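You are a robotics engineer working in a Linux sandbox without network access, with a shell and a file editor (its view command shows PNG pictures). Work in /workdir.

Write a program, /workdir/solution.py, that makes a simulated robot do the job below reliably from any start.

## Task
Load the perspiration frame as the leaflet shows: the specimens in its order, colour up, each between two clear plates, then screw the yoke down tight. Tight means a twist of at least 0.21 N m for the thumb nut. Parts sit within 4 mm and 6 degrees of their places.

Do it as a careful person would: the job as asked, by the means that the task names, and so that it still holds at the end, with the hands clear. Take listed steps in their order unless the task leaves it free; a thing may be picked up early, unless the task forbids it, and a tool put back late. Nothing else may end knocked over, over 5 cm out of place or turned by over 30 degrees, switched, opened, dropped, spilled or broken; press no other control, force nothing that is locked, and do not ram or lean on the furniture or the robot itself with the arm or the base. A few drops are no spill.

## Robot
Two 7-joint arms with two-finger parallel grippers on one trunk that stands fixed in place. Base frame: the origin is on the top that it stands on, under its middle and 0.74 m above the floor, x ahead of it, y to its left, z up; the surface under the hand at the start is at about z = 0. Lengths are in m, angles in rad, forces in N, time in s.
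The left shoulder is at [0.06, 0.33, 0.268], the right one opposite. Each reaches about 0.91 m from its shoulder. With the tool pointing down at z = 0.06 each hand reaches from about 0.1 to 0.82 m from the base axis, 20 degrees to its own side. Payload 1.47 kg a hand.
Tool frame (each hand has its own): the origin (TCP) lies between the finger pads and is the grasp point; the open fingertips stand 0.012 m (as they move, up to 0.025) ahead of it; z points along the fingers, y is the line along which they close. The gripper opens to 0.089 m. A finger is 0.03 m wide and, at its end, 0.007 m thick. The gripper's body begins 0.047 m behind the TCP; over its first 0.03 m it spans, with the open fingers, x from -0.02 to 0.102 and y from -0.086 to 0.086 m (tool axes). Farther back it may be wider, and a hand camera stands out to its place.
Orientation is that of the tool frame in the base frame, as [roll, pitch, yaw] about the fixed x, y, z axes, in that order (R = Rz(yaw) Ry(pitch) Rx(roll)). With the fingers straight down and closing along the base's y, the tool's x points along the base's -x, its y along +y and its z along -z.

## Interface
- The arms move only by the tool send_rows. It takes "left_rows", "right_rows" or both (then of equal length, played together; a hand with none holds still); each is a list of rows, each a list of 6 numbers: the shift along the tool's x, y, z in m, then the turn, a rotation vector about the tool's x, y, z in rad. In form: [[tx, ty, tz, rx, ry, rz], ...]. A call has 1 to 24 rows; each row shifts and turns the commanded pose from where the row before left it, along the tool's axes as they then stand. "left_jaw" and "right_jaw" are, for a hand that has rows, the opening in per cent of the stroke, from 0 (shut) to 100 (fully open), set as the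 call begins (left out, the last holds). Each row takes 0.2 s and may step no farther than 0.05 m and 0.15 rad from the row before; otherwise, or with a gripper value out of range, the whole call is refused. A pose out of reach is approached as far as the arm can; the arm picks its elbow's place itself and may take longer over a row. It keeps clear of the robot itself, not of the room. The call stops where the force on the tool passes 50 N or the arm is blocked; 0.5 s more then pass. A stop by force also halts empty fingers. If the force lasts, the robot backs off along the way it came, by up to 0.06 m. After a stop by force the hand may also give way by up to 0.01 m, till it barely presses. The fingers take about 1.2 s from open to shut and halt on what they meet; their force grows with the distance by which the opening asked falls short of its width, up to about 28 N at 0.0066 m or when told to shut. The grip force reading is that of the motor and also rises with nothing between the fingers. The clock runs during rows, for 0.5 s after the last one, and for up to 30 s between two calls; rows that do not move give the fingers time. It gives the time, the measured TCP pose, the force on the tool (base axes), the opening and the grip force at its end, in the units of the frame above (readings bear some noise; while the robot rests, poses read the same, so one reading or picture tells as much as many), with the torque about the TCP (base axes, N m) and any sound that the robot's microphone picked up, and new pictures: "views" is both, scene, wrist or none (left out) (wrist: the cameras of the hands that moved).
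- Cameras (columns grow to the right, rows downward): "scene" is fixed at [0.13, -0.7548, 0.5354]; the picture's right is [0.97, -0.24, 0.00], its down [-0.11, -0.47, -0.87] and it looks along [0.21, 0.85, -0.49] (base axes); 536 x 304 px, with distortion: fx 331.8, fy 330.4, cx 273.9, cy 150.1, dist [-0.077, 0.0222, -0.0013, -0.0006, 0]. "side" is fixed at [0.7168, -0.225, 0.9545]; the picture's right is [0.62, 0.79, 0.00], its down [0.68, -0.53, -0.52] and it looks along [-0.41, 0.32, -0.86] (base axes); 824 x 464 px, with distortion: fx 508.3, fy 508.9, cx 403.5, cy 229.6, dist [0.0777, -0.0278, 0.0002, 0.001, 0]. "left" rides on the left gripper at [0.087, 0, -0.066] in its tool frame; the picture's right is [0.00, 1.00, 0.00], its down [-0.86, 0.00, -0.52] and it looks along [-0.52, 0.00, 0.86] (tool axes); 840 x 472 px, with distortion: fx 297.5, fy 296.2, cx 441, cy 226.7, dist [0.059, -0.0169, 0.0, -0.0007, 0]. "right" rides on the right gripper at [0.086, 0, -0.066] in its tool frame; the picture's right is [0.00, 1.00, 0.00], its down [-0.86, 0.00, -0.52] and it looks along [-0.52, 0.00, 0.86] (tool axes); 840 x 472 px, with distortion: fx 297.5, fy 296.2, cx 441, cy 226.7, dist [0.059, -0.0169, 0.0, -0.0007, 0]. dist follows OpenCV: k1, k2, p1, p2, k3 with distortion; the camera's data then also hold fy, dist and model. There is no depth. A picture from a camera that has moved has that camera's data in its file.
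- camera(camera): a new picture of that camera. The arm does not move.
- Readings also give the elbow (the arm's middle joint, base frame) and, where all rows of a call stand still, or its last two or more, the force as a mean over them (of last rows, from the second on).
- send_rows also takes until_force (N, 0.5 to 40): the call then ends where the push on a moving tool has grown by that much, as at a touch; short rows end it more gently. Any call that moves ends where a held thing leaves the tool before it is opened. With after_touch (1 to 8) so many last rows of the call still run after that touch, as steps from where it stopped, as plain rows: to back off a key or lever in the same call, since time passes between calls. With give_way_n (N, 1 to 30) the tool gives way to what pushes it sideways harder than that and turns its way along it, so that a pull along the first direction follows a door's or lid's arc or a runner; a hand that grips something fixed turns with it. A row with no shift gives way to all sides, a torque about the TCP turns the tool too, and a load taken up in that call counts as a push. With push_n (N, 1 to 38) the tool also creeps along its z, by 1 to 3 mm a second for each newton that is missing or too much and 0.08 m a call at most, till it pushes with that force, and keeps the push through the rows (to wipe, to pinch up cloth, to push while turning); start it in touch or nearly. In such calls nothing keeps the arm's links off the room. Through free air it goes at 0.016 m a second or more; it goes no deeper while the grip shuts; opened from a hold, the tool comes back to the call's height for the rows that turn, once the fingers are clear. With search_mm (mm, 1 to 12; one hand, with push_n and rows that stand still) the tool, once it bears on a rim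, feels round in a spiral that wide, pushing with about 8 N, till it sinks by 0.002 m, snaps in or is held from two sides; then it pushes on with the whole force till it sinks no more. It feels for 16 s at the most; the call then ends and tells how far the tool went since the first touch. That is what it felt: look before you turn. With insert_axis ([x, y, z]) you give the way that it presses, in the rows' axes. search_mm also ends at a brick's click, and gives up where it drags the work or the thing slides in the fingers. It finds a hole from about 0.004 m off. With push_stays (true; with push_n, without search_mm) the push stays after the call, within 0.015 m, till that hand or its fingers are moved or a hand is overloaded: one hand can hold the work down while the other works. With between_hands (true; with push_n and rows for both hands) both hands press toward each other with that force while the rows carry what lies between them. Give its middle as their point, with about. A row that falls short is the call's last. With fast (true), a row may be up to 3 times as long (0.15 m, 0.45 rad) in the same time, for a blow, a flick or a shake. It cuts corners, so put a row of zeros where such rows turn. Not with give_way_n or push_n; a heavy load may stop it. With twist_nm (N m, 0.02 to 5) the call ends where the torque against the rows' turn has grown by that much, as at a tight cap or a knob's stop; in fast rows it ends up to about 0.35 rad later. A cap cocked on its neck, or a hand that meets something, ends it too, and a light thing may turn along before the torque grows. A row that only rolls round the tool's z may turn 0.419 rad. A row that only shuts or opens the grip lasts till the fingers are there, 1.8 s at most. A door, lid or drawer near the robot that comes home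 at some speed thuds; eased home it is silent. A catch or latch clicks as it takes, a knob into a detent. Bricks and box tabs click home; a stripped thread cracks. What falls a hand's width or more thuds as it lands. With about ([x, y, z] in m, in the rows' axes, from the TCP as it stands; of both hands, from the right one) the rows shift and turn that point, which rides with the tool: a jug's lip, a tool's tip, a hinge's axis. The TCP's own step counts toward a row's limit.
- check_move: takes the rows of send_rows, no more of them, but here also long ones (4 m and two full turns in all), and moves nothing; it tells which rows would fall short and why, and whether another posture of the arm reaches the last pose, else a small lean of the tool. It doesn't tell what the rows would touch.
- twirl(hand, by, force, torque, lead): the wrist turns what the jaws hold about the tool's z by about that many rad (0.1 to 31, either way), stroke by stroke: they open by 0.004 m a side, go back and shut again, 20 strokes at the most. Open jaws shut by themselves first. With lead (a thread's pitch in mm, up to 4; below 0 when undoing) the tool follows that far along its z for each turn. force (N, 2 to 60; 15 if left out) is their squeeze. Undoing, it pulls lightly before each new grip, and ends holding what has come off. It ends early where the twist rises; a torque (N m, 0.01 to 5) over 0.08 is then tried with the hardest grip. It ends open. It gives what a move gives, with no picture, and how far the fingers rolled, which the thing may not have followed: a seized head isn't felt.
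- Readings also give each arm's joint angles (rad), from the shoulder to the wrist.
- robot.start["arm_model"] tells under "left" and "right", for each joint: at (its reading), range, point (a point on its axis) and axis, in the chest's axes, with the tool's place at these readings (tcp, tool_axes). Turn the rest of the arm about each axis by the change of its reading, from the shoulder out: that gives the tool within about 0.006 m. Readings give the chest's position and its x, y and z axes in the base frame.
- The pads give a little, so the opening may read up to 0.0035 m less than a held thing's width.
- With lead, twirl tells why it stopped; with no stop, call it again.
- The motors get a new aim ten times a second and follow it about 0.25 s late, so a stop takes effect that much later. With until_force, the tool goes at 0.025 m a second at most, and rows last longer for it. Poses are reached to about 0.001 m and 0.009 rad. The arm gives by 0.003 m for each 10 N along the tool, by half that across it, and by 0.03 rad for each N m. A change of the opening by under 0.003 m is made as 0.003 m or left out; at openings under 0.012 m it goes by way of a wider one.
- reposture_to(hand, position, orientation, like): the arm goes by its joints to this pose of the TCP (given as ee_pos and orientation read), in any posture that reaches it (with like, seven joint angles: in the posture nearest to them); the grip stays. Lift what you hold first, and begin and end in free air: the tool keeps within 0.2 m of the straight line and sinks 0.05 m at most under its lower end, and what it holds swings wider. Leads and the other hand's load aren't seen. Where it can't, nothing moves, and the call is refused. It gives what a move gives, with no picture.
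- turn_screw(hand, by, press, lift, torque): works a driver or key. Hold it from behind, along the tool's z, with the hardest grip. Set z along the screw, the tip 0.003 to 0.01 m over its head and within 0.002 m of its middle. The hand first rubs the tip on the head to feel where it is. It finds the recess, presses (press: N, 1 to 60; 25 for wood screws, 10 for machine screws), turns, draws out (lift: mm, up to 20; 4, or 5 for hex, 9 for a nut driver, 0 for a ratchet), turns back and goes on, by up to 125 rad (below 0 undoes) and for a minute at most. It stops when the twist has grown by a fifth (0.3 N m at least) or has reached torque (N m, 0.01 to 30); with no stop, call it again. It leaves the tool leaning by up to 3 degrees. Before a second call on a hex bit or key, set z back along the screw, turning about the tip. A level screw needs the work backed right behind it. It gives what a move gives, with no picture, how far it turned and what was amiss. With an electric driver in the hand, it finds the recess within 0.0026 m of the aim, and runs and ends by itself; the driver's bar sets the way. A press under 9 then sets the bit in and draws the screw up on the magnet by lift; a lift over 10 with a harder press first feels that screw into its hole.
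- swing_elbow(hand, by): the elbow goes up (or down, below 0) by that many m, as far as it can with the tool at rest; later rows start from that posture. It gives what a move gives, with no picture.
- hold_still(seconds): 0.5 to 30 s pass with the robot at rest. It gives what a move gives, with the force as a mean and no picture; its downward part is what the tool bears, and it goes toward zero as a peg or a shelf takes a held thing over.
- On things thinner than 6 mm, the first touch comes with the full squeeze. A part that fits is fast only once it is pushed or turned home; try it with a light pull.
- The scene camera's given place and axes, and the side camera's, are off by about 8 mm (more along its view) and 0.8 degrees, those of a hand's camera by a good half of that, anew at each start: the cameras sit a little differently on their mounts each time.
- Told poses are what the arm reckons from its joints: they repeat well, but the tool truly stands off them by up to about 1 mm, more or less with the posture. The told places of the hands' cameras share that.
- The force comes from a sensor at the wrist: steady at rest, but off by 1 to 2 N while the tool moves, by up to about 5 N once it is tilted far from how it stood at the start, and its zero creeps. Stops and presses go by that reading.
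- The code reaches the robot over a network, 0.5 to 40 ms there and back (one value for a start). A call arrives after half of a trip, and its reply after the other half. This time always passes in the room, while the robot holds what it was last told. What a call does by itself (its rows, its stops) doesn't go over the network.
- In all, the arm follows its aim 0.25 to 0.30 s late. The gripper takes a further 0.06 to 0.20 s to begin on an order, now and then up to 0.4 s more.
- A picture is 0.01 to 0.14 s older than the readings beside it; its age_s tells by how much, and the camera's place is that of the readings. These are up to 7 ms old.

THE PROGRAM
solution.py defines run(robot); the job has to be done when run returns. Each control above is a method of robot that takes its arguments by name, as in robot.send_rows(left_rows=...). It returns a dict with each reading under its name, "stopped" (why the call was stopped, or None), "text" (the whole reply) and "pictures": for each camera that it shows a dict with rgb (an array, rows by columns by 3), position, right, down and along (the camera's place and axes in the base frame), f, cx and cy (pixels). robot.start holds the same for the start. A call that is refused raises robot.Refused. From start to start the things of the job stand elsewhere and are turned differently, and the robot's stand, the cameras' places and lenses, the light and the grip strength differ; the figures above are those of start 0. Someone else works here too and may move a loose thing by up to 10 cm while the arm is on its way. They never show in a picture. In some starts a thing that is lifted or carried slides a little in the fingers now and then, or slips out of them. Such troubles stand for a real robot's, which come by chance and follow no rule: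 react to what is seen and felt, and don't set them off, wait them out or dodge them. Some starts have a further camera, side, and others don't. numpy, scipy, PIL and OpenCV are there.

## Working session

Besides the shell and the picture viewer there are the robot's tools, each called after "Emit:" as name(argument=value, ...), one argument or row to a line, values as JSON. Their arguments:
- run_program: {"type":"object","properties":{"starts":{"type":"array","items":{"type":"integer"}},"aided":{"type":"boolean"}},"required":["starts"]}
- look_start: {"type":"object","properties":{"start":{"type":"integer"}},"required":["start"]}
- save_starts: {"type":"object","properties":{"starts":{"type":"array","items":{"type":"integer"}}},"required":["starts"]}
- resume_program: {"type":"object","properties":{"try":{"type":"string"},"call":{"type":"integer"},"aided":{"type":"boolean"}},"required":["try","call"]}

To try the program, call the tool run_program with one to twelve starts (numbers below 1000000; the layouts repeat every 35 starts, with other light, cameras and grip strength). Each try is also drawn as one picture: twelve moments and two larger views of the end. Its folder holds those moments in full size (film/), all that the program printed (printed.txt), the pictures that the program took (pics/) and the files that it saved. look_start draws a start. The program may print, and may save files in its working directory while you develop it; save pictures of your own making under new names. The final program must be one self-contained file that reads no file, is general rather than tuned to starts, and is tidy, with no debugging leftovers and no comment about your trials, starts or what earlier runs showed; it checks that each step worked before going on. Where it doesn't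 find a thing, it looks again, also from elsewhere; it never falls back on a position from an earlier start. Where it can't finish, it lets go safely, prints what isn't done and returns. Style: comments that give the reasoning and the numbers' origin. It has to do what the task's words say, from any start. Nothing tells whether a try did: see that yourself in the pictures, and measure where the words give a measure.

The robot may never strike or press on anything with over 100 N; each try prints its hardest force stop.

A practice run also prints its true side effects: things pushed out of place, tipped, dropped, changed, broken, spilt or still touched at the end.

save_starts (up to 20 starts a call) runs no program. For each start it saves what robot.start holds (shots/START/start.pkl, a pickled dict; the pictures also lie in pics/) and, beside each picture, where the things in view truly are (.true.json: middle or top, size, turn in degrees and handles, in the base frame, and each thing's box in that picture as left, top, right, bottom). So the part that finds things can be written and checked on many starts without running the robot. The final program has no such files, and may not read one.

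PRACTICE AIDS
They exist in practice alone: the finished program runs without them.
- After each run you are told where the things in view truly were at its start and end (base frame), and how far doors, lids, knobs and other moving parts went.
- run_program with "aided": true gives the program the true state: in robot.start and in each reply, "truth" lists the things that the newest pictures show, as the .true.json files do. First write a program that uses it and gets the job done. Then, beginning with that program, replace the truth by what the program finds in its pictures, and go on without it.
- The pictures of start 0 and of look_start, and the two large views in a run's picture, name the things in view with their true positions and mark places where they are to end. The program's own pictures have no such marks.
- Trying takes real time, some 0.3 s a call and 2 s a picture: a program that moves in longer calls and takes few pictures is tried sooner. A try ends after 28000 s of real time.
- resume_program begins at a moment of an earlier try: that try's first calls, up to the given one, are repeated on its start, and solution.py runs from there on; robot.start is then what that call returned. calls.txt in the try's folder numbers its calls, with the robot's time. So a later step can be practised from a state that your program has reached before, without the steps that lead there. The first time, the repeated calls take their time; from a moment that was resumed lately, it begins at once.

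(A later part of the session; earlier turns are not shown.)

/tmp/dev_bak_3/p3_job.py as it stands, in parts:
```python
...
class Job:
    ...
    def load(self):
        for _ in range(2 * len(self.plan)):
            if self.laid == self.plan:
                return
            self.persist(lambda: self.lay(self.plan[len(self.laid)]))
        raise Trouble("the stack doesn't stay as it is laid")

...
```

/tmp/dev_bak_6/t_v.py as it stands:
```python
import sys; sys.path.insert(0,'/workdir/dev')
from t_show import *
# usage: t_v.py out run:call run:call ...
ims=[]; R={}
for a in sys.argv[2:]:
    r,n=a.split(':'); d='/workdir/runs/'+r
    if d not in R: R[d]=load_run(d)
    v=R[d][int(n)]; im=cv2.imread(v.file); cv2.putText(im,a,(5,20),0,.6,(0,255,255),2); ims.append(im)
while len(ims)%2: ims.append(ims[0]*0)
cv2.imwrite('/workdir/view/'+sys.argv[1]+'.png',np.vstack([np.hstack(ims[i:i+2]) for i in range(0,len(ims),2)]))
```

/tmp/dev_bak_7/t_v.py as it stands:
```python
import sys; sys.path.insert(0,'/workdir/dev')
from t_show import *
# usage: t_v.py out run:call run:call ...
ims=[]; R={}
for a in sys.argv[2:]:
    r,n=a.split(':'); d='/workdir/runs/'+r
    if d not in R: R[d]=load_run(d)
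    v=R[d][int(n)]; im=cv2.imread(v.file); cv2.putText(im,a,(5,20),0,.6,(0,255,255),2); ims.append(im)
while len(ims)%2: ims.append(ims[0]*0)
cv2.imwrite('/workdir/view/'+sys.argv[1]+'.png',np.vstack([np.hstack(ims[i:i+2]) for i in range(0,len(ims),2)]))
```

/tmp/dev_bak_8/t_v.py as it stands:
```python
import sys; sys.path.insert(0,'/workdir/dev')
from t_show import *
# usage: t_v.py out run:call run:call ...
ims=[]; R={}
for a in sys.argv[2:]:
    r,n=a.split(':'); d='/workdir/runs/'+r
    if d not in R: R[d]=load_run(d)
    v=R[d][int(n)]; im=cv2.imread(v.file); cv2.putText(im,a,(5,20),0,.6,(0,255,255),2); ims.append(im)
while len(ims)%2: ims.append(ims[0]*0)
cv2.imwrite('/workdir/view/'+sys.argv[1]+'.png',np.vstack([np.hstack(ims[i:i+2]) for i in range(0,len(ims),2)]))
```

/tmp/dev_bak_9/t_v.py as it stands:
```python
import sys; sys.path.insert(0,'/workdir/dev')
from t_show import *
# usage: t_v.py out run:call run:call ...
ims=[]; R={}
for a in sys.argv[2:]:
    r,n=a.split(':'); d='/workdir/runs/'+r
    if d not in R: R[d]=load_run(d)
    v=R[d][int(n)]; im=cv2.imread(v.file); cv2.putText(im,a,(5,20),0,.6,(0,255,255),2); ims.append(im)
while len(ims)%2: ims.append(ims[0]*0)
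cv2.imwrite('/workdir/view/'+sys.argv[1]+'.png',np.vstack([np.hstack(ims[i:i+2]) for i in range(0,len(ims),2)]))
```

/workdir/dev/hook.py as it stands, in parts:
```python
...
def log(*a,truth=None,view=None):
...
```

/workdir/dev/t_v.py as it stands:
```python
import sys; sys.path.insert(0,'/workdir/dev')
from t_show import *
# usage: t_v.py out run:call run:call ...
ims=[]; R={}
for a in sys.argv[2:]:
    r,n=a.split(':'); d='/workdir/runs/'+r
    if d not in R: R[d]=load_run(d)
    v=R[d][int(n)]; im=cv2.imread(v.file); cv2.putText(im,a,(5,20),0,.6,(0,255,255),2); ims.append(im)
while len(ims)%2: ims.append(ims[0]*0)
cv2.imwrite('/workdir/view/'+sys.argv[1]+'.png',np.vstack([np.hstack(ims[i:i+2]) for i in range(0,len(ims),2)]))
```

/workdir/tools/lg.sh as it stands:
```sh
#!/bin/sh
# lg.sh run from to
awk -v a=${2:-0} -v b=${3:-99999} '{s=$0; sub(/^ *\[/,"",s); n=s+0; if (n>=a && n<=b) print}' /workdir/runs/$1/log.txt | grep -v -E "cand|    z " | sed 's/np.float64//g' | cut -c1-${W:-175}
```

Emit:
run_program(
  starts=[40,41,105,47,48,49,50,51,52,53,54,55],
  aided=true,
)

```text
start 40: the program ran to its end; ended at 1378 s after 760 calls; force stops 0; side effects: none; picture: runs/047_start40/film.png
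truly, at the start (base frame, m): frame base middle [0.401, 0.126, 0.045], turned -179.0 degrees; acrylic plate middle [0.212, 0.216, 0.015], turned -3.0 degrees; webbing specimen middle [0.221, -0.245, 0.013], turned -24.0 degrees; acrylic plate middle [0.217, 0.306, 0.015], turned -3.0 degrees; webbing specimen middle [0.28, -0.111, 0.013], turned -24.0 degrees; acrylic plate middle [0.222, 0.396, 0.015], turned -3.0 degrees; webbing specimen middle [0.192, -0.312, 0.013], turned -24.0 degrees; acrylic plate middle [0.44, 0.376, 0.015], turned -7.0 degrees; webbing specimen middle [0.251, -0.178, 0.013], turned -24.0 degrees; acrylic plate middle [0.45, 0.465, 0.015], turned -7.0 degrees; pressure plate middle [0.429, 0.286, 0.023], turned -7.0 degrees; yoke bar middle [0.443, -0.061, 0.004], turned -10.0 degrees; thumb nut middle [0.113, 0.079, 0.008], turned -80.0 degrees; thumb nut middle [0.418, -0.198, 0.008], turned -78.0 degrees; plate rest middle [0.44, 0.376, 0.006], turned -97.0 degrees; leaflet middle [0.648, -0.045, 0.133], turned -93.0 degrees
truly, at the end (base frame, m): frame base middle [0.401, 0.127, 0.045], turned -179.0 degrees; acrylic plate middle [0.4, 0.127, 0.031], turned 1.0 degrees; webbing specimen middle [0.401, 0.127, 0.02], turned 2.0 degrees; acrylic plate middle [0.402, 0.127, 0.039], turned 1.0 degrees; webbing specimen middle [0.401, 0.126, 0.028], turned 1.0 degrees; acrylic plate middle [0.401, 0.126, 0.046], turned -179.0 degrees; webbing specimen middle [0.401, 0.126, 0.035], turned 1.0 degrees; acrylic plate middle [0.401, 0.127, 0.024], turned 1.0 degrees; webbing specimen middle [0.401, 0.126, 0.042], turned 1.0 degrees; acrylic plate middle [0.401, 0.126, 0.016], turned 2.0 degrees; pressure plate middle [0.401, 0.126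, 0.06], turned 1.0 degrees; yoke bar middle [0.401, 0.126, 0.074], turned 1.0 degrees; thumb nut middle [0.338, 0.125, 0.086], turned 149.0 degrees; thumb nut middle [0.463, 0.128, 0.087], turned 45.0 degrees
the right hand falls short; looking again
DONE
real 953

start 41: the program ran to its end; ended at 1218 s after 672 calls; force stops 0; side effects: none; picture: runs/047_start41/film.png
truly, at the start (base frame, m): frame base middle [0.276, 0.166, 0.045], turned -169.0 degrees; acrylic plate middle [0.242, 0.382, 0.015], turned 19.0 degrees; webbing specimen middle [0.202, -0.15, 0.013], turned -9.0 degrees; acrylic plate middle [0.213, 0.467, 0.015], turned 19.0 degrees; webbing specimen middle [0.225, -0.005, 0.013], turned -9.0 degrees; acrylic plate middle [0.184, 0.552, 0.015], turned 19.0 degrees; webbing specimen middle [0.191, -0.222, 0.013], turned -9.0 degrees; acrylic plate middle [0.411, 0.501, 0.015], turned 18.0 degrees; webbing specimen middle [0.214, -0.078, 0.013], turned -9.0 degrees; acrylic plate middle [0.382, 0.586, 0.015], turned 18.0 degrees; pressure plate middle [0.439, 0.416, 0.023], turned 18.0 degrees; yoke bar middle [0.351, -0.188, 0.004], turned 91.0 degrees; thumb nut middle [0.423, 0.138, 0.008], turned -49.0 degrees; thumb nut middle [0.324, 0.044, 0.008], turned -58.0 degrees; leaflet middle [0.585, 0.122, 0.133], turned -90.0 degrees
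truly, at the end (base frame, m): frame base middle [0.276, 0.166, 0.045], turned -169.0 degrees; acrylic plate middle [0.276, 0.166, 0.046], turned 11.0 degrees; webbing specimen middle [0.277, 0.167, 0.02], turned 11.0 degrees; acrylic plate middle [0.276, 0.166, 0.039], turned -169.0 degrees; webbing specimen middle [0.277, 0.167, 0.028], turned 11.0 degrees; acrylic plate middle [0.277, 0.166, 0.031], turned -169.0 degrees; webbing specimen middle [0.276, 0.166, 0.035], turned 11.0 degrees; acrylic plate middle [0.276, 0.166, 0.024], turned 11.0 degrees; webbing specimen middle [0.276, 0.166, 0.042], turned 11.0 degrees; acrylic plate middle [0.277, 0.166, 0.016], turned 11.0 degrees; pressure plate middle [0.276, 0.166, 0.059], turned -169.0 degrees; yoke bar middle [0.277, 0.166, 0.074], turned 11.0 degrees; thumb nut middle [0.338, 0.178, 0.086], turned 60.0 degrees; thumb nut middle [0.215, 0.155, 0.086], turned -78.0 degrees; plate rest middle [0.411, 0.501, 0.006], turned -72.0 degrees; plate rest middle [0.213, 0.467, 0.006], turned -71.0 degrees
DONE
real 864

start 105: the program ran to its end; ended at 1784 s after 927 calls; force stops 0; side effects: none; picture: runs/047_start105/film.png
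truly, at the start (base frame, m): frame base middle [0.297, 0.099, 0.045], turned -125.0 degrees; acrylic plate middle [0.26, 0.27, 0.015], turned 20.0 degrees; webbing specimen middle [0.263, -0.204, 0.013], turned -1.0 degrees; acrylic plate middle [0.228, 0.354, 0.015], turned 20.0 degrees; webbing specimen middle [0.266, -0.058, 0.013], turned -1.0 degrees; acrylic plate middle [0.197, 0.438, 0.015], turned 20.0 degrees; webbing specimen middle [0.262, -0.277, 0.013], turned -1.0 degrees; acrylic plate middle [0.458, 0.398, 0.015], turned 13.0 degrees; webbing specimen middle [0.265, -0.131, 0.013], turned -1.0 degrees; acrylic plate middle [0.438, 0.485, 0.015], turned 13.0 degrees; pressure plate middle [0.479, 0.31, 0.023], turned 13.0 degrees; yoke bar middle [0.449, -0.105, 0.004], turned -62.0 degrees; thumb nut middle [0.404, -0.258, 0.008], turned 9.0 degrees; thumb nut middle [0.443, 0.128, 0.008], turned -60.0 degrees; leaflet middle [0.66, 0.015, 0.133], turned -91.0 degrees; plate rest middle [0.458, 0.398, 0.006], turned -77.0 degrees
truly, at the end (base frame, m): frame base middle [0.297, 0.099, 0.045], turned -125.0 degrees; acrylic plate middle [0.296, 0.098, 0.031], turned 55.0 degrees; webbing specimen middle [0.298, 0.098, 0.02], turned 54.0 degrees; acrylic plate middle [0.298, 0.1, 0.046], turned 54.0 degrees; webbing specimen middle [0.297, 0.098, 0.028], turned 54.0 degrees; acrylic plate middle [0.297, 0.098, 0.039], turned -126.0 degrees; webbing specimen middle [0.297, 0.098, 0.035], turned 54.0 degrees; acrylic plate middle [0.298, 0.098, 0.024], turned -126.0 degrees; webbing specimen middle [0.297, 0.098, 0.042], turned 54.0 degrees; acrylic plate middle [0.298, 0.099, 0.016], turned -126.0 degrees; pressure plate middle [0.297, 0.099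, 0.06], turned -125.0 degrees; yoke bar middle [0.297, 0.099, 0.074], turned -125.0 degrees; thumb nut middle [0.261, 0.048, 0.086], turned 150.0 degrees; thumb nut middle [0.333, 0.15, 0.086], turned -16.0 degrees
the clear plate has slipped out of the fingers; looking again
the clear plate has slipped out of the fingers; looking again
the clear plate has slipped out of the fingers; looking again
the clear plate has slipped out of the fingers; looking again
the clear plate has slipped out of the fingers; looking again
the frame isn't where it was; looking again
DONE
real 1210

start 47: the program ran to its end; ended at 1577 s after 900 calls; force stops 0; side effects: none; picture: runs/047_start47/film.png
truly, at the start (base frame, m): frame base middle [0.24, 0.117, 0.045], turned 165.0 degrees; acrylic plate middle [0.206, 0.346, 0.015], turned 13.0 degrees; webbing specimen middle [0.202, -0.151, 0.013], turned -6.0 degrees; acrylic plate middle [0.187, 0.434, 0.015], turned 13.0 degrees; webbing specimen middle [0.216, -0.006, 0.013], turned -6.0 degrees; acrylic plate middle [0.167, 0.522, 0.015], turned 13.0 degrees; webbing specimen middle [0.195, -0.224, 0.013], turned -6.0 degrees; acrylic plate middle [0.44, 0.308, 0.015], turned 2.0 degrees; webbing specimen middle [0.209, -0.078, 0.013], turned -6.0 degrees; acrylic plate middle [0.436, 0.398, 0.015], turned 2.0 degrees; pressure plate middle [0.443, 0.218, 0.023], turned 2.0 degrees; yoke bar middle [0.429, -0.213, 0.004], turned 21.0 degrees; thumb nut middle [0.427, -0.021, 0.008], turned 137.0 degrees; thumb nut middle [0.484, -0.096, 0.008], turned -132.0 degrees; plate rest middle [0.44, 0.308, 0.006], turned -88.0 degrees; plate rest middle [0.206, -0.115, 0.006], turned -96.0 degrees
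truly, at the end (base frame, m): frame base middle [0.24, 0.117, 0.045], turned 165.0 degrees; acrylic plate middle [0.24, 0.117, 0.046], turned -15.0 degrees; webbing specimen middle [0.241, 0.117, 0.02], turned -15.0 degrees; acrylic plate middle [0.24, 0.117, 0.039], turned 165.0 degrees; webbing specimen middle [0.241, 0.117, 0.028], turned -15.0 degrees; acrylic plate middle [0.24, 0.117, 0.031], turned 165.0 degrees; webbing specimen middle [0.241, 0.119, 0.035], turned -15.0 degrees; acrylic plate middle [0.24, 0.117, 0.024], turned -15.0 degrees; webbing specimen middle [0.24, 0.117, 0.042], turned 165.0 degrees; acrylic plate middle [0.24, 0.116, 0.016], turned -15.0 degrees; pressure plate middle [0.24, 0.117, 0.06], turned -15.0 degrees; yoke bar middle [0.239, 0.117, 0.074], turned 165.0 degrees; thumb nut middle [0.18, 0.133, 0.086], turned 158.0 degrees; thumb nut middle [0.301, 0.101, 0.086], turned 82.0 degrees
the blue specimen has slipped out of the fingers; looking again
the yellow specimen has slipped out of the fingers; looking again
the clear plate has slipped out of the fingers; looking again
the clear plate has slipped out of the fingers; looking again
the clear plate has slipped out of the fingers; looking again
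DONE
real 1103

start 48: the program ran to its end; ended at 1562 s after 854 calls; force stops 0; side effects: none; picture: runs/047_start48/film.png
truly, at the start (base frame, m): frame base middle [0.252, 0.137, 0.045], turned -168.0 degrees; acrylic plate middle [0.231, 0.292, 0.015], turned -8.0 degrees; webbing specimen middle [0.285, -0.211, 0.013], turned 0.0 degrees; acrylic plate middle [0.243, 0.381, 0.015], turned -8.0 degrees; webbing specimen middle [0.285, -0.065, 0.013], turned 0.0 degrees; acrylic plate middle [0.255, 0.471, 0.015], turned -8.0 degrees; webbing specimen middle [0.285, -0.284, 0.013], turned 0.0 degrees; acrylic plate middle [0.442, 0.322, 0.015], turned -4.0 degrees; webbing specimen middle [0.285, -0.138, 0.013], turned 0.0 degrees; acrylic plate middle [0.448, 0.412, 0.015], turned -4.0 degrees; pressure plate middle [0.437, 0.232, 0.023], turned -4.0 degrees; yoke bar middle [0.367, -0.206, 0.004], turned -91.0 degrees; thumb nut middle [0.539, -0.244, 0.008], turned -123.0 degrees; thumb nut middle [0.106, -0.211, 0.008], turned -71.0 degrees; plate rest middle [0.442, 0.322, 0.006], turned -94.0 degrees; plate rest middle [0.285, -0.175, 0.006], turned -90.0 degrees
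truly, at the end (base frame, m): frame base middle [0.252, 0.138, 0.045], turned -168.0 degrees; acrylic plate middle [0.251, 0.137, 0.031], turned 12.0 degrees; webbing specimen middle [0.252, 0.138, 0.02], turned -168.0 degrees; acrylic plate middle [0.252, 0.138, 0.046], turned -168.0 degrees; webbing specimen middle [0.252, 0.138, 0.028], turned 12.0 degrees; acrylic plate middle [0.252, 0.138, 0.039], turned -168.0 degrees; webbing specimen middle [0.252, 0.137, 0.035], turned 12.0 degrees; acrylic plate middle [0.252, 0.138, 0.024], turned 12.0 degrees; webbing specimen middle [0.252, 0.137, 0.042], turned 12.0 degrees; acrylic plate middle [0.251, 0.139, 0.016], turned 12.0 degrees; pressure plate middle [0.251, 0.138, 0.06], turned 12.0 degrees; yoke bar middle [0.252, 0.137, 0.074], turned 12.0 degrees; thumb nut middle [0.313, 0.15, 0.086], turned 132.0 degrees; thumb nut middle [0.191, 0.125, 0.086], turned -49.0 degrees
the clear plate has slipped out of the fingers; looking again
the blue specimen has slipped out of the fingers; looking again
the right hand falls short; looking again
DONE
real 1085

start 49: the program ran to its end; ended at 1539 s after 827 calls; force stops 0; side effects: none; picture: runs/047_start49/film.png
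truly, at the start (base frame, m): frame base middle [0.254, 0.097, 0.045], turned -135.0 degrees; acrylic plate middle [0.228, 0.32, 0.015], turned 14.0 degrees; webbing specimen middle [0.341, -0.214, 0.013], turned -22.0 degrees; acrylic plate middle [0.207, 0.408, 0.015], turned 14.0 degrees; webbing specimen middle [0.395, -0.078, 0.013], turned -22.0 degrees; acrylic plate middle [0.186, 0.495, 0.015], turned 14.0 degrees; webbing specimen middle [0.314, -0.282, 0.013], turned -22.0 degrees; acrylic plate middle [0.453, 0.388, 0.015], turned -7.0 degrees; webbing specimen middle [0.368, -0.146, 0.013], turned -22.0 degrees; acrylic plate middle [0.465, 0.477, 0.015], turned -7.0 degrees; pressure plate middle [0.442, 0.298, 0.023], turned -7.0 degrees; yoke bar middle [0.419, 0.079, 0.004], turned -60.0 degrees; thumb nut middle [0.191, -0.068, 0.008], turned 96.0 degrees; thumb nut middle [0.131, -0.177, 0.008], turned -113.0 degrees; leaflet middle [0.621, -0.049, 0.133], turned -79.0 degrees; plate rest middle [0.453, 0.388, 0.006], turned -97.0 degrees
truly, at the end (base frame, m): frame base middle [0.254, 0.097, 0.045], turned -135.0 degrees; acrylic plate middle [0.255, 0.097, 0.046], turned -135.0 degrees; webbing specimen middle [0.255, 0.097, 0.02], turned 46.0 degrees; acrylic plate middle [0.254, 0.096, 0.039], turned -135.0 degrees; webbing specimen middle [0.255, 0.096, 0.028], turned 45.0 degrees; acrylic plate middle [0.255, 0.096, 0.031], turned -135.0 degrees; webbing specimen middle [0.255, 0.097, 0.035], turned 45.0 degrees; acrylic plate middle [0.255, 0.097, 0.024], turned -135.0 degrees; webbing specimen middle [0.254, 0.095, 0.042], turned 45.0 degrees; acrylic plate middle [0.256, 0.097, 0.016], turned -135.0 degrees; pressure plate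 middle [0.255, 0.096, 0.06], turned -135.0 degrees; yoke bar middle [0.255, 0.097, 0.074], turned -135.0 degrees; thumb nut middle [0.298, 0.141, 0.086], turned -22.0 degrees; thumb nut middle [0.21, 0.052, 0.086], turned -150.0 degrees
the frame isn't where it was; looking again
DONE
real 1066

start 50: the program ran to its end; ended at 1662 s after 896 calls; force stops 0; side effects: none; picture: runs/047_start50/film.png
truly, at the start (base frame, m): frame base middle [0.181, 0.148, 0.045], turned 159.0 degrees; acrylic plate middle [0.188, 0.343, 0.015], turned -4.0 degrees; webbing specimen middle [0.184, -0.153, 0.013], turned -20.0 degrees; acrylic plate middle [0.194, 0.433, 0.015], turned -4.0 degrees; webbing specimen middle [0.236, -0.016, 0.013], turned -20.0 degrees; acrylic plate middle [0.2, 0.522, 0.015], turned -4.0 degrees; webbing specimen middle [0.159, -0.221, 0.013], turned -20.0 degrees; acrylic plate middle [0.452, 0.453, 0.015], turned 12.0 degrees; webbing specimen middle [0.21, -0.085, 0.013], turned -20.0 degrees; acrylic plate middle [0.433, 0.541, 0.015], turned 12.0 degrees; pressure plate middle [0.471, 0.365, 0.023], turned 12.0 degrees; yoke bar middle [0.45, 0.065, 0.004], turned -74.0 degrees; thumb nut middle [0.365, -0.221, 0.008], turned 147.0 degrees; thumb nut middle [0.458, 0.239, 0.008], turned -40.0 degrees; leaflet middle [0.646, 0.058, 0.133], turned -92.0 degrees; plate rest middle [0.452, 0.453, 0.006], turned -78.0 degrees
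truly, at the end (base frame, m): frame base middle [0.239, 0.117, 0.045], turned 154.0 degrees; acrylic plate middle [0.239, 0.117, 0.046], turned -26.0 degrees; webbing specimen middle [0.24, 0.116, 0.02], turned -26.0 degrees; acrylic plate middle [0.239, 0.117, 0.039], turned -26.0 degrees; webbing specimen middle [0.24, 0.116, 0.028], turned -26.0 degrees; acrylic plate middle [0.24, 0.116, 0.031], turned -26.0 degrees; webbing specimen middle [0.24, 0.117, 0.035], turned -26.0 degrees; acrylic plate middle [0.239, 0.116, 0.024], turned -26.0 degrees; webbing specimen middle [0.24, 0.116, 0.042], turned -26.0 degrees; acrylic plate middle [0.239, 0.117, 0.016], turned -25.0 degrees; pressure plate middle [0.24, 0.116, 0.059], turned -26.0 degrees; yoke bar middle [0.239, 0.117, 0.074], turned -26.0 degrees; thumb nut middle [0.296, 0.089, 0.086], turned -62.0 degrees; thumb nut middle [0.183, 0.144, 0.086], turned -165.0 degrees; plate rest middle [0.452, 0.453, 0.006], turned -78.0 degrees
the blue specimen has slipped out of the fingers; looking again
the blue specimen has slipped out of the fingers; looking again
the blue specimen has slipped out of the fingers; looking again
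the clear plate has slipped out of the fingers; looking again
DONE
real 1144

start 51: the program ran to its end; ended at 2332 s after 1226 calls; force stops 0; side effects: none; picture: runs/047_start51/film.png
truly, at the start (base frame, m): frame base middle [0.294, 0.195, 0.045], turned -54.0 degrees; acrylic plate middle [0.209, 0.404, 0.015], turned -3.0 degrees; webbing specimen middle [0.232, -0.131, 0.013], turned -18.0 degrees; acrylic plate middle [0.213, 0.494, 0.015], turned -3.0 degrees; webbing specimen middle [0.277, 0.008, 0.013], turned -18.0 degrees; acrylic plate middle [0.218, 0.583, 0.015], turned -3.0 degrees; webbing specimen middle [0.21, -0.201, 0.013], turned -18.0 degrees; acrylic plate middle [0.454, 0.474, 0.015], turned -13.0 degrees; webbing specimen middle [0.255, -0.062, 0.013], turned -18.0 degrees; acrylic plate middle [0.474, 0.562, 0.015], turned -13.0 degrees; pressure plate middle [0.434, 0.386, 0.023], turned -13.0 degrees; yoke bar middle [0.096, -0.175, 0.004], turned -105.0 degrees; thumb nut middle [0.45, -0.04, 0.008], turned 113.0 degrees; thumb nut middle [0.38, -0.028, 0.008], turned -173.0 degrees; plate rest middle [0.454, 0.474, 0.006], turned -103.0 degrees; plate rest middle [0.213, 0.494, 0.006], turned -93.0 degrees
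truly, at the end (base frame, m): frame base middle [0.294, 0.195, 0.045], turned -54.0 degrees; acrylic plate middle [0.294, 0.195, 0.046], turned -54.0 degrees; webbing specimen middle [0.294, 0.195, 0.02], turned 127.0 degrees; acrylic plate middle [0.294, 0.195, 0.039], turned -54.0 degrees; webbing specimen middle [0.294, 0.194, 0.028], turned -54.0 degrees; acrylic plate middle [0.294, 0.195, 0.031], turned -53.0 degrees; webbing specimen middle [0.294, 0.195, 0.035], turned -53.0 degrees; acrylic plate middle [0.294, 0.195, 0.024], turned -54.0 degrees; webbing specimen middle [0.294, 0.194, 0.042], turned 126.0 degrees; acrylic plate middle [0.294, 0.194, 0.016], turned -53.0 degrees; pressure plate middle [0.294, 0.195, 0.06], turned -53.0 degrees; yoke bar middle [0.293, 0.196, 0.074], turned -53.0 degrees; thumb nut middle [0.331, 0.144, 0.086], turned -56.0 degrees; thumb nut middle [0.256, 0.245, 0.086], turned -15.0 degrees; plate rest middle [0.213, 0.494, 0.006], turned -93.0 degrees; plate rest middle [0.454, 0.474, 0.006], turned -103.0 degrees
the clear plate has slipped out of the fingers; looking again
the yellow specimen has slipped out of the fingers; looking again
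the yellow specimen has slipped out of the fingers; looking again
the clear plate has slipped out of the fingers; looking again
the clear plate has slipped out of the fingers; looking again
the thumb nut has slipped out of the fingers; looking again
DONE
real 1538

start 52: the program ran to its end; ended at 1555 s after 845 calls; force stops 0; side effects: none; picture: runs/047_start52/film.png
truly, at the start (base frame, m): frame base middle [0.315, 0.193, 0.045], turned 73.0 degrees; acrylic plate middle [0.208, 0.416, 0.015], turned -27.0 degrees; webbing specimen middle [0.311, -0.122, 0.013], turned -7.0 degrees; acrylic plate middle [0.25, 0.496, 0.015], turned -27.0 degrees; webbing specimen middle [0.328, 0.023, 0.013], turned -7.0 degrees; acrylic plate middle [0.291, 0.576, 0.015], turned -27.0 degrees; webbing specimen middle [0.302, -0.194, 0.013], turned -7.0 degrees; acrylic plate middle [0.444, 0.516, 0.015], turned 1.0 degrees; webbing specimen middle [0.319, -0.049, 0.013], turned -7.0 degrees; acrylic plate middle [0.443, 0.606, 0.015], turned 1.0 degrees; pressure plate middle [0.445, 0.426, 0.023], turned 1.0 degrees; yoke bar middle [0.443, 0.012, 0.004], turned -112.0 degrees; thumb nut middle [0.479, 0.169, 0.008], turned -25.0 degrees; thumb nut middle [0.221, 0.057, 0.008], turned -94.0 degrees; plate rest middle [0.315, -0.086, 0.006], turned -97.0 degrees; leaflet middle [0.634, 0.163, 0.133], turned -92.0 degrees
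truly, at the end (base frame, m): frame base middle [0.314, 0.193, 0.045], turned 73.0 degrees; acrylic plate middle [0.315, 0.194, 0.039], turned -107.0 degrees; webbing specimen middle [0.315, 0.191, 0.02], turned 73.0 degrees; acrylic plate middle [0.315, 0.193, 0.031], turned -107.0 degrees; webbing specimen middle [0.315, 0.193, 0.028], turned 73.0 degrees; acrylic plate middle [0.315, 0.192, 0.024], turned -107.0 degrees; webbing specimen middle [0.314, 0.193, 0.035], turned 73.0 degrees; acrylic plate middle [0.314, 0.192, 0.016], turned -107.0 degrees; webbing specimen middle [0.315, 0.194, 0.042], turned 73.0 degrees; acrylic plate middle [0.315, 0.194, 0.046], turned -108.0 degrees; pressure plate middle [0.315, 0.193, 0.06], turned -107.0 degrees; yoke bar middle [0.314, 0.193, 0.074], turned -107.0 degrees; thumb nut middle [0.332, 0.252, 0.086], turned 6.0 degrees; thumb nut middle [0.296, 0.133, 0.086], turned -73.0 degrees; plate rest middle [0.444, 0.516, 0.006], turned -89.0 degrees; plate rest middle [0.25, 0.496, 0.006], turned -117.0 degrees
the red specimen has slipped out of the fingers; looking again
the red specimen has slipped out of the fingers; looking again
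the clear plate has slipped out of the fingers; looking again
DONE
real 1069

start 53: the program ran to its end; ended at 3131 s after 1195 calls; force stops 0; side effects: none; picture: runs/047_start53/film.png
truly, at the start (base frame, m): frame base middle [0.376, 0.197, 0.045], turned -12.0 degrees; acrylic plate middle [0.283, 0.379, 0.015], turned 9.0 degrees; webbing specimen middle [0.205, -0.125, 0.013], turned -16.0 degrees; acrylic plate middle [0.269, 0.468, 0.015], turned 9.0 degrees; webbing specimen middle [0.247, 0.015, 0.013], turned -16.0 degrees; acrylic plate middle [0.256, 0.557, 0.015], turned 9.0 degrees; webbing specimen middle [0.185, -0.195, 0.013], turned -16.0 degrees; acrylic plate middle [0.455, 0.456, 0.015], turned 17.0 degrees; webbing specimen middle [0.226, -0.055, 0.013], turned -16.0 degrees; acrylic plate middle [0.428, 0.542, 0.015], turned 17.0 degrees; pressure plate middle [0.498, 0.369, 0.023], turned -165.0 degrees; yoke bar middle [0.403, -0.133, 0.004], turned -65.0 degrees; thumb nut middle [0.387, 0.09, 0.008], turned 94.0 degrees; thumb nut middle [0.494, -0.102, 0.008], turned 8.0 degrees; plate rest middle [0.269, 0.468, 0.006], turned -81.0 degrees; plate rest middle [0.455, 0.456, 0.006], turned -73.0 degrees
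truly, at the end (base frame, m): frame base middle [0.374, 0.198, 0.045], turned -15.0 degrees; acrylic plate middle [0.374, 0.198, 0.046], turned -15.0 degrees; webbing specimen middle [0.376, 0.197, 0.02], turned 165.0 degrees; acrylic plate middle [0.374, 0.198, 0.039], turned -15.0 degrees; webbing specimen middle [0.375, 0.198, 0.028], turned -15.0 degrees; acrylic plate middle [0.374, 0.198, 0.031], turned -15.0 degrees; webbing specimen middle [0.375, 0.199, 0.035], turned 165.0 degrees; acrylic plate middle [0.375, 0.198, 0.024], turned -15.0 degrees; webbing specimen middle [0.374, 0.198, 0.042], turned 165.0 degrees; acrylic plate middle [0.375, 0.197, 0.016], turned -15.0 degrees; pressure plate middle [0.374, 0.197, 0.059], turned 165.0 degrees; yoke bar middle [0.375, 0.198, 0.074], turned -15.0 degrees; thumb nut middle [0.314, 0.214, 0.086], turned 31.0 degrees; thumb nut middle [0.435, 0.182, 0.086], turned -161.0 degrees; plate rest middle [0.269, 0.468, 0.006], turned -81.0 degrees; plate rest middle [0.455, 0.456, 0.006], turned -73.0 degrees
the clear plate has slipped out of the fingers; looking again
the nuts don't come tight; looking again
the nuts don't come tight; looking again
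DONE
real 2086

start 54: the program ran to its end; ended at 1005 s after 701 calls; force stops 0; side effects: none; picture: runs/047_start54/film.png
truly, at the start (base frame, m): frame base middle [0.284, 0.243, 0.045], turned 77.0 degrees; acrylic plate middle [0.192, 0.411, 0.015], turned 7.0 degrees; webbing specimen middle [0.22, -0.052, 0.013], turned -15.0 degrees; acrylic plate middle [0.181, 0.501, 0.015], turned 7.0 degrees; webbing specimen middle [0.258, 0.089, 0.013], turned -15.0 degrees; acrylic plate middle [0.169, 0.59, 0.015], turned 7.0 degrees; webbing specimen middle [0.201, -0.122, 0.013], turned -15.0 degrees; acrylic plate middle [0.465, 0.535, 0.015], turned -9.0 degrees; webbing specimen middle [0.239, 0.019, 0.013], turned -15.0 degrees; acrylic plate middle [0.48, 0.624, 0.015], turned -9.0 degrees; pressure plate middle [0.45, 0.446, 0.023], turned -9.0 degrees; yoke bar middle [0.437, -0.05, 0.004], turned 104.0 degrees; thumb nut middle [0.467, 0.356, 0.008], turned 16.0 degrees; thumb nut middle [0.382, 0.172, 0.008], turned -94.0 degrees; leaflet middle [0.649, 0.191, 0.133], turned -92.0 degrees; plate rest middle [0.465, 0.535, 0.006], turned -99.0 degrees
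truly, at the end (base frame, m): frame base middle [0.284, 0.243, 0.045], turned 77.0 degrees; acrylic plate middle [0.285, 0.243, 0.038], turned -103.0 degrees; webbing specimen middle [0.284, 0.243, 0.02], turned 77.0 degrees; acrylic plate middle [0.285, 0.243, 0.031], turned -104.0 degrees; webbing specimen middle [0.285, 0.242, 0.027], turned 77.0 degrees; acrylic plate middle [0.284, 0.242, 0.024], turned -103.0 degrees; webbing specimen middle [0.285, 0.243, 0.035], turned 76.0 degrees; acrylic plate middle [0.285, 0.242, 0.016], turned 77.0 degrees; webbing specimen middle [0.285, 0.242, 0.042], turned 77.0 degrees; acrylic plate middle [0.284, 0.242, 0.046], turned -103.0 degrees; pressure plate middle [0.284, 0.242, 0.059], turned -102.0 degrees; yoke bar middle [0.284, 0.242, 0.074], turned 77.0 degrees; thumb nut middle [0.342, 0.338, 0.008], turned -26.0 degrees; thumb nut middle [0.382, 0.172, 0.008], turned -94.0 degrees; plate rest middle [0.465, 0.535, 0.006], turned -99.0 degrees; plate rest middle [0.181, 0.501, 0.006], turned -83.0 degrees
the red specimen has slipped out of the fingers; looking again
the red specimen has slipped out of the fingers; looking again
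the frame isn't where it was; looking again
the thumb nut has slipped out of the fingers; looking again
stopped in row 3 (left hand): the force on the tool changed by as much as was asked; the commanded pose now lies on the row's line, as far along as the tool got; looking again
stopped in row 3 (left hand): the force on the tool changed by as much as was asked; the commanded pose now lies on the row's line, as far along as the tool got; looking again
stopped in row 3 (left hand): the force on the tool changed by as much as was asked; the commanded pose now lies on the row's line, as far along as the tool got; looking again
stopped in row 3 (left hand): the force on the tool changed by as much as was asked; the commanded pose now lies on the row's line, as far along as the tool got; looking again
TROUBLE stopped in row 3 (left hand): the force on the tool changed by as much as was asked; the commanded pose now lies on the row's line, as far along as the tool got
real 706

start 55: the program ran to its end; ended at 1211 s after 647 calls; force stops 0; side effects: none; picture: runs/047_start55/film.png
truly, at the start (base frame, m): frame base middle [0.332, -0.208, 0.045], turned 21.0 degrees; acrylic plate middle [0.197, -0.035, 0.015], turned 6.0 degrees; webbing specimen middle [0.326, -0.52, 0.013], turned 3.0 degrees; acrylic plate middle [0.188, 0.055, 0.015], turned 6.0 degrees; webbing specimen middle [0.319, -0.374, 0.013], turned 3.0 degrees; acrylic plate middle [0.179, 0.144, 0.015], turned 6.0 degrees; webbing specimen middle [0.329, -0.593, 0.013], turned 3.0 degrees; acrylic plate middle [0.429, 0.124, 0.015], turned -7.0 degrees; webbing specimen middle [0.322, -0.447, 0.013], turned 3.0 degrees; acrylic plate middle [0.441, 0.213, 0.015],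 turned -7.0 degrees; pressure plate middle [0.426, 0.04, 0.023], turned 178.0 degrees; yoke bar middle [0.166, -0.463, 0.004], turned 70.0 degrees; thumb nut middle [0.433, -0.318, 0.008], turned -101.0 degrees; thumb nut middle [0.414, -0.382, 0.008], turned 153.0 degrees; plate rest middle [0.429, 0.124, 0.006], turned -97.0 degrees; leaflet middle [0.636, -0.236, 0.133], turned -87.0 degrees
truly, at the end (base frame, m): frame base middle [0.332, -0.207, 0.045], turned 21.0 degrees; acrylic plate middle [0.332, -0.208, 0.024], turned 21.0 degrees; webbing specimen middle [0.332, -0.208, 0.02], turned 21.0 degrees; acrylic plate middle [0.332, -0.208, 0.016], turned -159.0 degrees; webbing specimen middle [0.331, -0.208, 0.028], turned 21.0 degrees; acrylic plate middle [0.332, -0.208, 0.046], turned -159.0 degrees; webbing specimen middle [0.332, -0.207, 0.035], turned 21.0 degrees; acrylic plate middle [0.332, -0.208, 0.031], turned -159.0 degrees; webbing specimen middle [0.332, -0.207, 0.042], turned -159.0 degrees; acrylic plate middle [0.332, -0.208, 0.039], turned 21.0 degrees; pressure plate middle [0.332, -0.208, 0.059], turned -159.0 degrees; yoke bar middle [0.332, -0.208, 0.074], turned 21.0 degrees; thumb nut middle [0.39, -0.185, 0.086], turned -54.0 degrees; thumb nut middle [0.273, -0.23, 0.086], turned 149.0 degrees; plate rest middle [0.324, -0.484, 0.006], turned -87.0 degrees
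DONE
real 869
```

```bash
cd /workdir; L=$(grep -n "thumb nut has slipped" runs/047_start54/log.txt | head -1 | cut -d: -f1); sed -n "$((L-3)),$((L+22))p" runs/047_start54/log.txt | grep -v cand | cut -c1-190; echo; grep -E "twirl|on stud|tight" runs/047_start53/log.txt | cut -c1-150 | awk 'NR<=44' | grep -v "on stud" 
```

```text
[619]   size thumb nut [1.   0.29] [ 0.3  0.4 -0.2  0.   0.5  0. ] | true [-0.3 -0.9] foot 0.2 yaw -74.7 tilt 0
[623]   low False [0.1 0.3 1.6 0.1 0.  0.1]
  [625] send_rows stopped: stopped in row 14 (right hand): the held thing left the tool
[625]   NOTE the thumb nut has slipped out of the fingers
[625]   DROPPED thumb nut [389.1 270.3  94.3 177.4 -28.5  -0.1]
[637]   frame 1.0 [ 0.9  0.5 -0.3 -0. ] | true [-0.8  0.1] foot 0.3 yaw 1.0 tilt 0
[637]   RECOVER thumb nut 2.25 [105.7 -34.5   1.8] [ -1. -16.] | true [ 1.2 -1.3] foot -1.5 yaw -2.9 tilt 180
[637] LAY nut
[637]   holds [(np.float64(0.79), [0.785, 0.0, 0.0, -0.0]), (np.float64(0.73), [3.927, 0.0, 0.0, -0.0]), (np.float64(-1.89), [1.571, 0.0, 0.0, -0.0])]
[649]   low True [  0.2   0.1 -16.5   0.3   0.3  -0.1]
[649]   pick failed 0.0436
[661]   frame 1.0 [-2.3  2.7 -2.5  0.2] | true [ 1.4 -2.6] foot 2.8 yaw 0.8 tilt 0

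[539]   twirl 0.0625 0.05 False 2.007 2 2.0
[561]   twirl -0.0625 0.05 False 2.007 2 2.0
[569]   twirl 0.0625 0.05 False 14.992 6 17.0
[578]   twirl 0.0625 0.05 False 14.207 6 31.2
[587]   twirl -0.0625 0.05 False 14.992 6 17.0
[596]   twirl -0.0625 0.05 False 14.207 5 31.2
[605]   twirl 0.0625 0.27 False 3.002 2 34.2
[614]   twirl -0.0625 0.27 False 3.002 2 34.2
[622]   twirl 0.0625 0.27 False 3.002 2 37.2
[631]   twirl -0.0625 0.27 False 3.002 2 37.2
  [639] twirl stopped: the twist at the wrist rose to the torque asked for
[639]   twirl 0.0625 0.27 True 1.449 3 38.7
[648]   twirl -0.0625 0.27 False 3.002 2 40.2
[656]   twirl 0.0625 0.27 False 3.002 4 41.7
  [665] twirl stopped: the twist at the wrist rose to the torque asked for
[665]   twirl -0.0625 0.27 True 0.017 2 40.2
[673]   twirl 0.0625 0.27 False 3.002 4 44.7
  [682] twirl stopped: the twist at the wrist rose to the torque asked for
[682]   twirl -0.0625 0.27 True 0.297 2 40.5
[690]   twirl 0.0625 0.27 False 3.002 4 47.7
  [699] twirl stopped: the twist at the wrist rose to the torque asked for
[699]   twirl -0.0625 0.27 True 0.297 2 40.8
[707]   twirl 0.0625 0.27 False 3.002 4 50.7
[716]   twirl -0.0625 0.27 False 3.002 2 43.8
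  [725] twirl stopped: the twist at the wrist rose to the torque asked for
```

```bash
cd /workdir; grep -E "twirl|on stud|tight" runs/047_start53/log.txt | grep -v stopped | awk '/on stud/{h=$6; ft=$(NF-4); next} {print $1,$3,$5,$6,$7,$8,"h="h}' | sed -n '11,70p' | paste - - | cut -c1-130; grep -E "^(656|673|690|707) " runs/047_start53/trace.txt | cut -c1-220; python3 - <<'EOF'
import pickle
L=pickle.load(open('/workdir/runs/047_start53/log.pkl','rb'))
for r in L:
    if r['tag']=='grip_nut' and r['truth'] and 600<r['n']<800:
        print(r['n'],[(round(t['centre'][2],4),t['yaw']) for t in r['truth'] if t['name']=='thumb nut'],[(t['yaw'],t['tilt']) for t in r['truth'] if t['name'] in('frame base','yoke bar')])
EOF
```

```text
[639] 0.0625 True 1.449 3 38.7 h=0.3	[648] -0.0625 False 3.002 2 40.2 h=0.7
[656] 0.0625 False 3.002 4 41.7 h=-0.2	[665] -0.0625 True 0.017 2 40.2 h=0.3
[673] 0.0625 False 3.002 4 44.7 h=-0.1	[682] -0.0625 True 0.297 2 40.5 h=0.1
[690] 0.0625 False 3.002 4 47.7 h=-0.1	[699] -0.0625 True 0.297 2 40.8 h=0.4
[707] 0.0625 False 3.002 4 50.7 h=-0.1	[716] -0.0625 False 3.002 2 43.8 h=0.4
[725] -0.0625 True 0.367 2 44.2 h=0.0	[733] 0.0625 False 3.002 2 53.7 h=-0.2
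[742] -0.0625 False 3.002 2 47.2 h=0.2	[751] -0.0625 True 1.012 2 48.2 h=0.3
[759] 0.0625 False 3.002 4 56.7 h=-0.1	[768] -0.0625 False 3.002 2 51.2 h=0.3
[777] -0.0625 False 3.002 2 54.2 h=0.2	[786] -0.0625 True 0.017 2 54.2 h=0.3
[794] 0.0625 False 3.002 2 59.7 h=0.1	[803] -0.0625 False 3.002 2 57.2 h=0.0
[805] the don't come tight  h=0.0	[817] -0.0625 False 3.002 5 60.2 h=0.1
[825] 0.0625 True 0.367 2 60.0 h=-0.3	[834] -0.0625 False 3.002 2 63.2 h=-0.1
[842] 0.0625 False 3.002 4 63.0 h=0.2	[850] 0.0625 True 0.367 2 63.4 h=0.2
[859] -0.0625 False 3.002 4 66.2 h=0.0	[867] 0.0625 True 0.367 2 63.8 h=0.1
[876] -0.0625 False 3.002 4 69.2 h=-0.1	[884] 0.0625 False 3.002 6 66.8 h=0.2
[893] 0.0625 True 0.367 2 67.1 h=-0.2	[902] -0.0625 True 2.077 4 71.3 h=-0.1
[910] 0.0625 False 3.002 3 70.1 h=-0.0	[919] 0.0625 False 3.002 2 73.1 h=0.1
[928] -0.0625 False 3.002 5 74.3 h=0.3	[936] 0.0625 False 3.002 3 76.2 h=-0.1
[945] -0.0625 True 1.518 4 75.8 h=0.1	[953] 0.0625 False 3.002 2 79.2 h=-0.2
[962] -0.0625 True 2.234 4 78.1 h=0.4	[970] 0.0625 False 3.002 3 82.2 h=-0.0
[979] -0.0625 True 0.175 2 78.2 h=0.5	[987] 0.0625 False 3.002 3 85.2 h=-0.0
[996] -0.0625 True 1.78 4 80.0 h=0.5	[1004] 0.0625 False 3.002 2 88.2 h=-0.2
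[1013] -0.0625 False 3.002 3 83.0 h=0.3	[1015] the don't come tight  h=0.3
[1027] -0.0625 False 3.002 3 86.0 h=-0.0	[1036] -0.0625 False 3.002 5 89.0 h=-0.0
[1044] 0.0625 False 3.002 2 91.2 h=0.0	[1053] -0.0625 True 1.658 4 90.7 h=0.1
[1061] 0.0625 False 3.002 2 94.2 h=0.0	[1070] -0.0625 True 1.658 4 92.3 h=0.1
[1078] 0.0625 False 3.002 2 97.2 h=-0.1	[1087] -0.0625 True 1.553 4 93.9 h=0.0
[1095] 0.0625 False 3.002 2 100.2 h=0.1	[1104] -0.0625 False 3.002 5 96.9 h=0.2
[1112] -0.0625 False 3.002 6 99.9 h=-0.1	[1120] -0.0625 False 3.002 2 102.9 h=-0.3
[1128] 0.0625 False 3.002 2 103.2 h=0.1	[1137] -0.0625 True 1.676 4 104.6 h=-0.1
656 twir l 0 {'by': 3.0, 'lead': 1.25, 'torque': 0.27, 'force': 60.0} t1189.8 [315.7 211.6 108.3] [-1.1 -0.6  0.2] gap 44.8 [ 0.45 -0.46 -0.02  2.85 -0.01  0.75 -1.75] 
673 twir l 0 {'by': 3.0, 'lead': 1.25, 'torque': 0.27, 'force': 60.0} t1259.5 [315.2 211.2 107.6] [-1.1 -0.5  0.1] gap 45.1 [ 0.6  -0.47 -0.18  2.86 -0.12  0.75 -1.7 ] 
690 twir l 0 {'by': 3.0, 'lead': 1.25, 'torque': 0.27, 'force': 60.0} t1329.2 [315.2 210.9 107.6] [-1.1 -0.6  0.3] gap 46.1 [ 0.56 -0.47 -0.14  2.86 -0.09  0.75 -1.17] 
707 twir l 0 {'by': 3.0, 'lead': 1.25, 'torque': 0.27, 'force': 60.0} t1395.3 [314.8 211.1 107.9] [-1.  -0.4  0.1] gap 45.1 [ 0.59 -0.47 -0.17  2.86 -0.11  0.75 -1.22] 
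602 [(0.088, 132.0), (0.088, -47.0)] [(-12.0, 0), (-12.0, 0)]
611 [(0.087, -40.0), (0.088, -47.0)] [(-12.0, 0), (-12.0, 0)]
619 [(0.087, -40.0), (0.087, 141.0)] [(-12.0, 0), (-12.0, 0)]
628 [(0.087, 148.0), (0.087, 141.0)] [(-12.0, 0), (-12.0, 0)]
636 [(0.087, 148.0), (0.087, -31.0)] [(-12.0, 0), (-12.0, 0)]
645 [(0.086, 48.0), (0.087, -31.0)] [(-12.0, 0), (-12.0, 0)]
653 [(0.086, 48.0), (0.086, -127.0)] [(-12.0, 0), (-12.0, 0)]
662 [(0.086, 46.0), (0.086, -127.0)] [(-12.0, 0), (-12.0, 0)]
670 [(0.086, 46.0), (0.086, -130.0)] [(-12.0, 0), (-12.0, 0)]
679 [(0.086, 45.0), (0.086, -130.0)] [(-12.0, 0), (-12.0, 0)]
687 [(0.086, 45.0), (0.086, -131.0)] [(-12.0, 0), (-12.0, 0)]
696 [(0.086, 44.0), (0.086, -131.0)] [(-12.0, 0), (-12.0, 0)]
704 [(0.086, 44.0), (0.086, -133.0)] [(-12.0, 0), (-12.0, 0)]
713 [(0.086, 44.0), (0.086, -133.0)] [(-12.0, 0), (-13.0, 0)]
722 [(0.086, 43.0), (0.086, -136.0)] [(-12.0, 0), (-13.0, 0)]
730 [(0.086, 43.0), (0.086, -137.0)] [(-12.0, 0), (-13.0, 0)]
739 [(0.086, 43.0), (0.086, -137.0)] [(-12.0, 0), (-13.0, 0)]
748 [(0.086, 43.0), (0.086, -138.0)] [(-12.0, 0), (-13.0, 0)]
756 [(0.086, 43.0), (0.086, -139.0)] [(-12.0, 0), (-13.0, 0)]
765 [(0.086, 42.0), (0.086, -139.0)] [(-12.0, 0), (-13.0, 0)]
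774 [(0.086, 42.0), (0.086, -141.0)] [(-13.0, 0), (-13.0, 0)]
783 [(0.086, 42.0), (0.086, -143.0)] [(-13.0, 0), (-13.0, 0)]
791 [(0.086, 42.0), (0.086, -143.0)] [(-13.0, 0), (-13.0, 0)]
```

```bash
cd /workdir; W=170 tools/lg.sh 047_start54 650 720 | cut -c1-170 | head -20; grep camera runs/047_start54/calls.txt | awk '$1>625 && $1<665{printf "%s ",$1}'; python3 dev/t_v.py a 047_start54:637 047_start54:661
```

```text
[661]   frame 1.0 [-2.3  2.7 -2.5  0.2] | true [ 1.4 -2.6] foot 2.8 yaw 0.8 tilt 0
[661]   RECOVER rim 436 [20.2 29.2]
[661]   RECOVER thumb nut 2.4 [ 94.8 -37.7  17.8] [90.  0.] | true [-7.  0.] foot -15.0 yaw 71.3 tilt 180
[661]   NOTE pull clear [ 35.36 -35.36   0.  ] 801 440
[667]   NOTE stopped in row 3 (left hand): the force on the tool changed by as much as was asked; the commanded pose now lies on the row's line, as far along as the tool 
[670]   frame 1.0 [ 1.4 -2.4  3.5 -0. ] | true [ 0.1 -0.2] foot -0.7 yaw 0.8 tilt 0
[670] LAY nut
[675]   NOTE stopped in row 3 (left hand): the force on the tool changed by as much as was asked; the commanded pose now lies on the row's line, as far along as the tool 
[678]   frame 1.0 [ 0.3 -0.2  0.4  0. ] | true [-0.2 -0.1] foot -1.0 yaw 0.8 tilt 0
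[678] LAY nut
[683]   NOTE stopped in row 3 (left hand): the force on the tool changed by as much as was asked; the commanded pose now lies on the row's line, as far along as the tool 
[686]   frame 1.0 [ 0.3  0.1 -0.2 -0. ] | true [-0.5 -0.1] foot -0.9 yaw 0.8 tilt 0
[686] LAY nut
[691]   NOTE stopped in row 3 (left hand): the force on the tool changed by as much as was asked; the commanded pose now lies on the row's line, as far along as the tool 
[694]   frame 1.0 [-0.1  0.1 -0.1  0. ] | true [-0.4 -0.3] foot -0.7 yaw 0.8 tilt 0
[694] LAY nut
[699]   NOTE stopped in row 3 (left hand): the force on the tool changed by as much as was asked; the commanded pose now lies on the row's line, as far along as the tool 
630 634 637 654 657 661 
```

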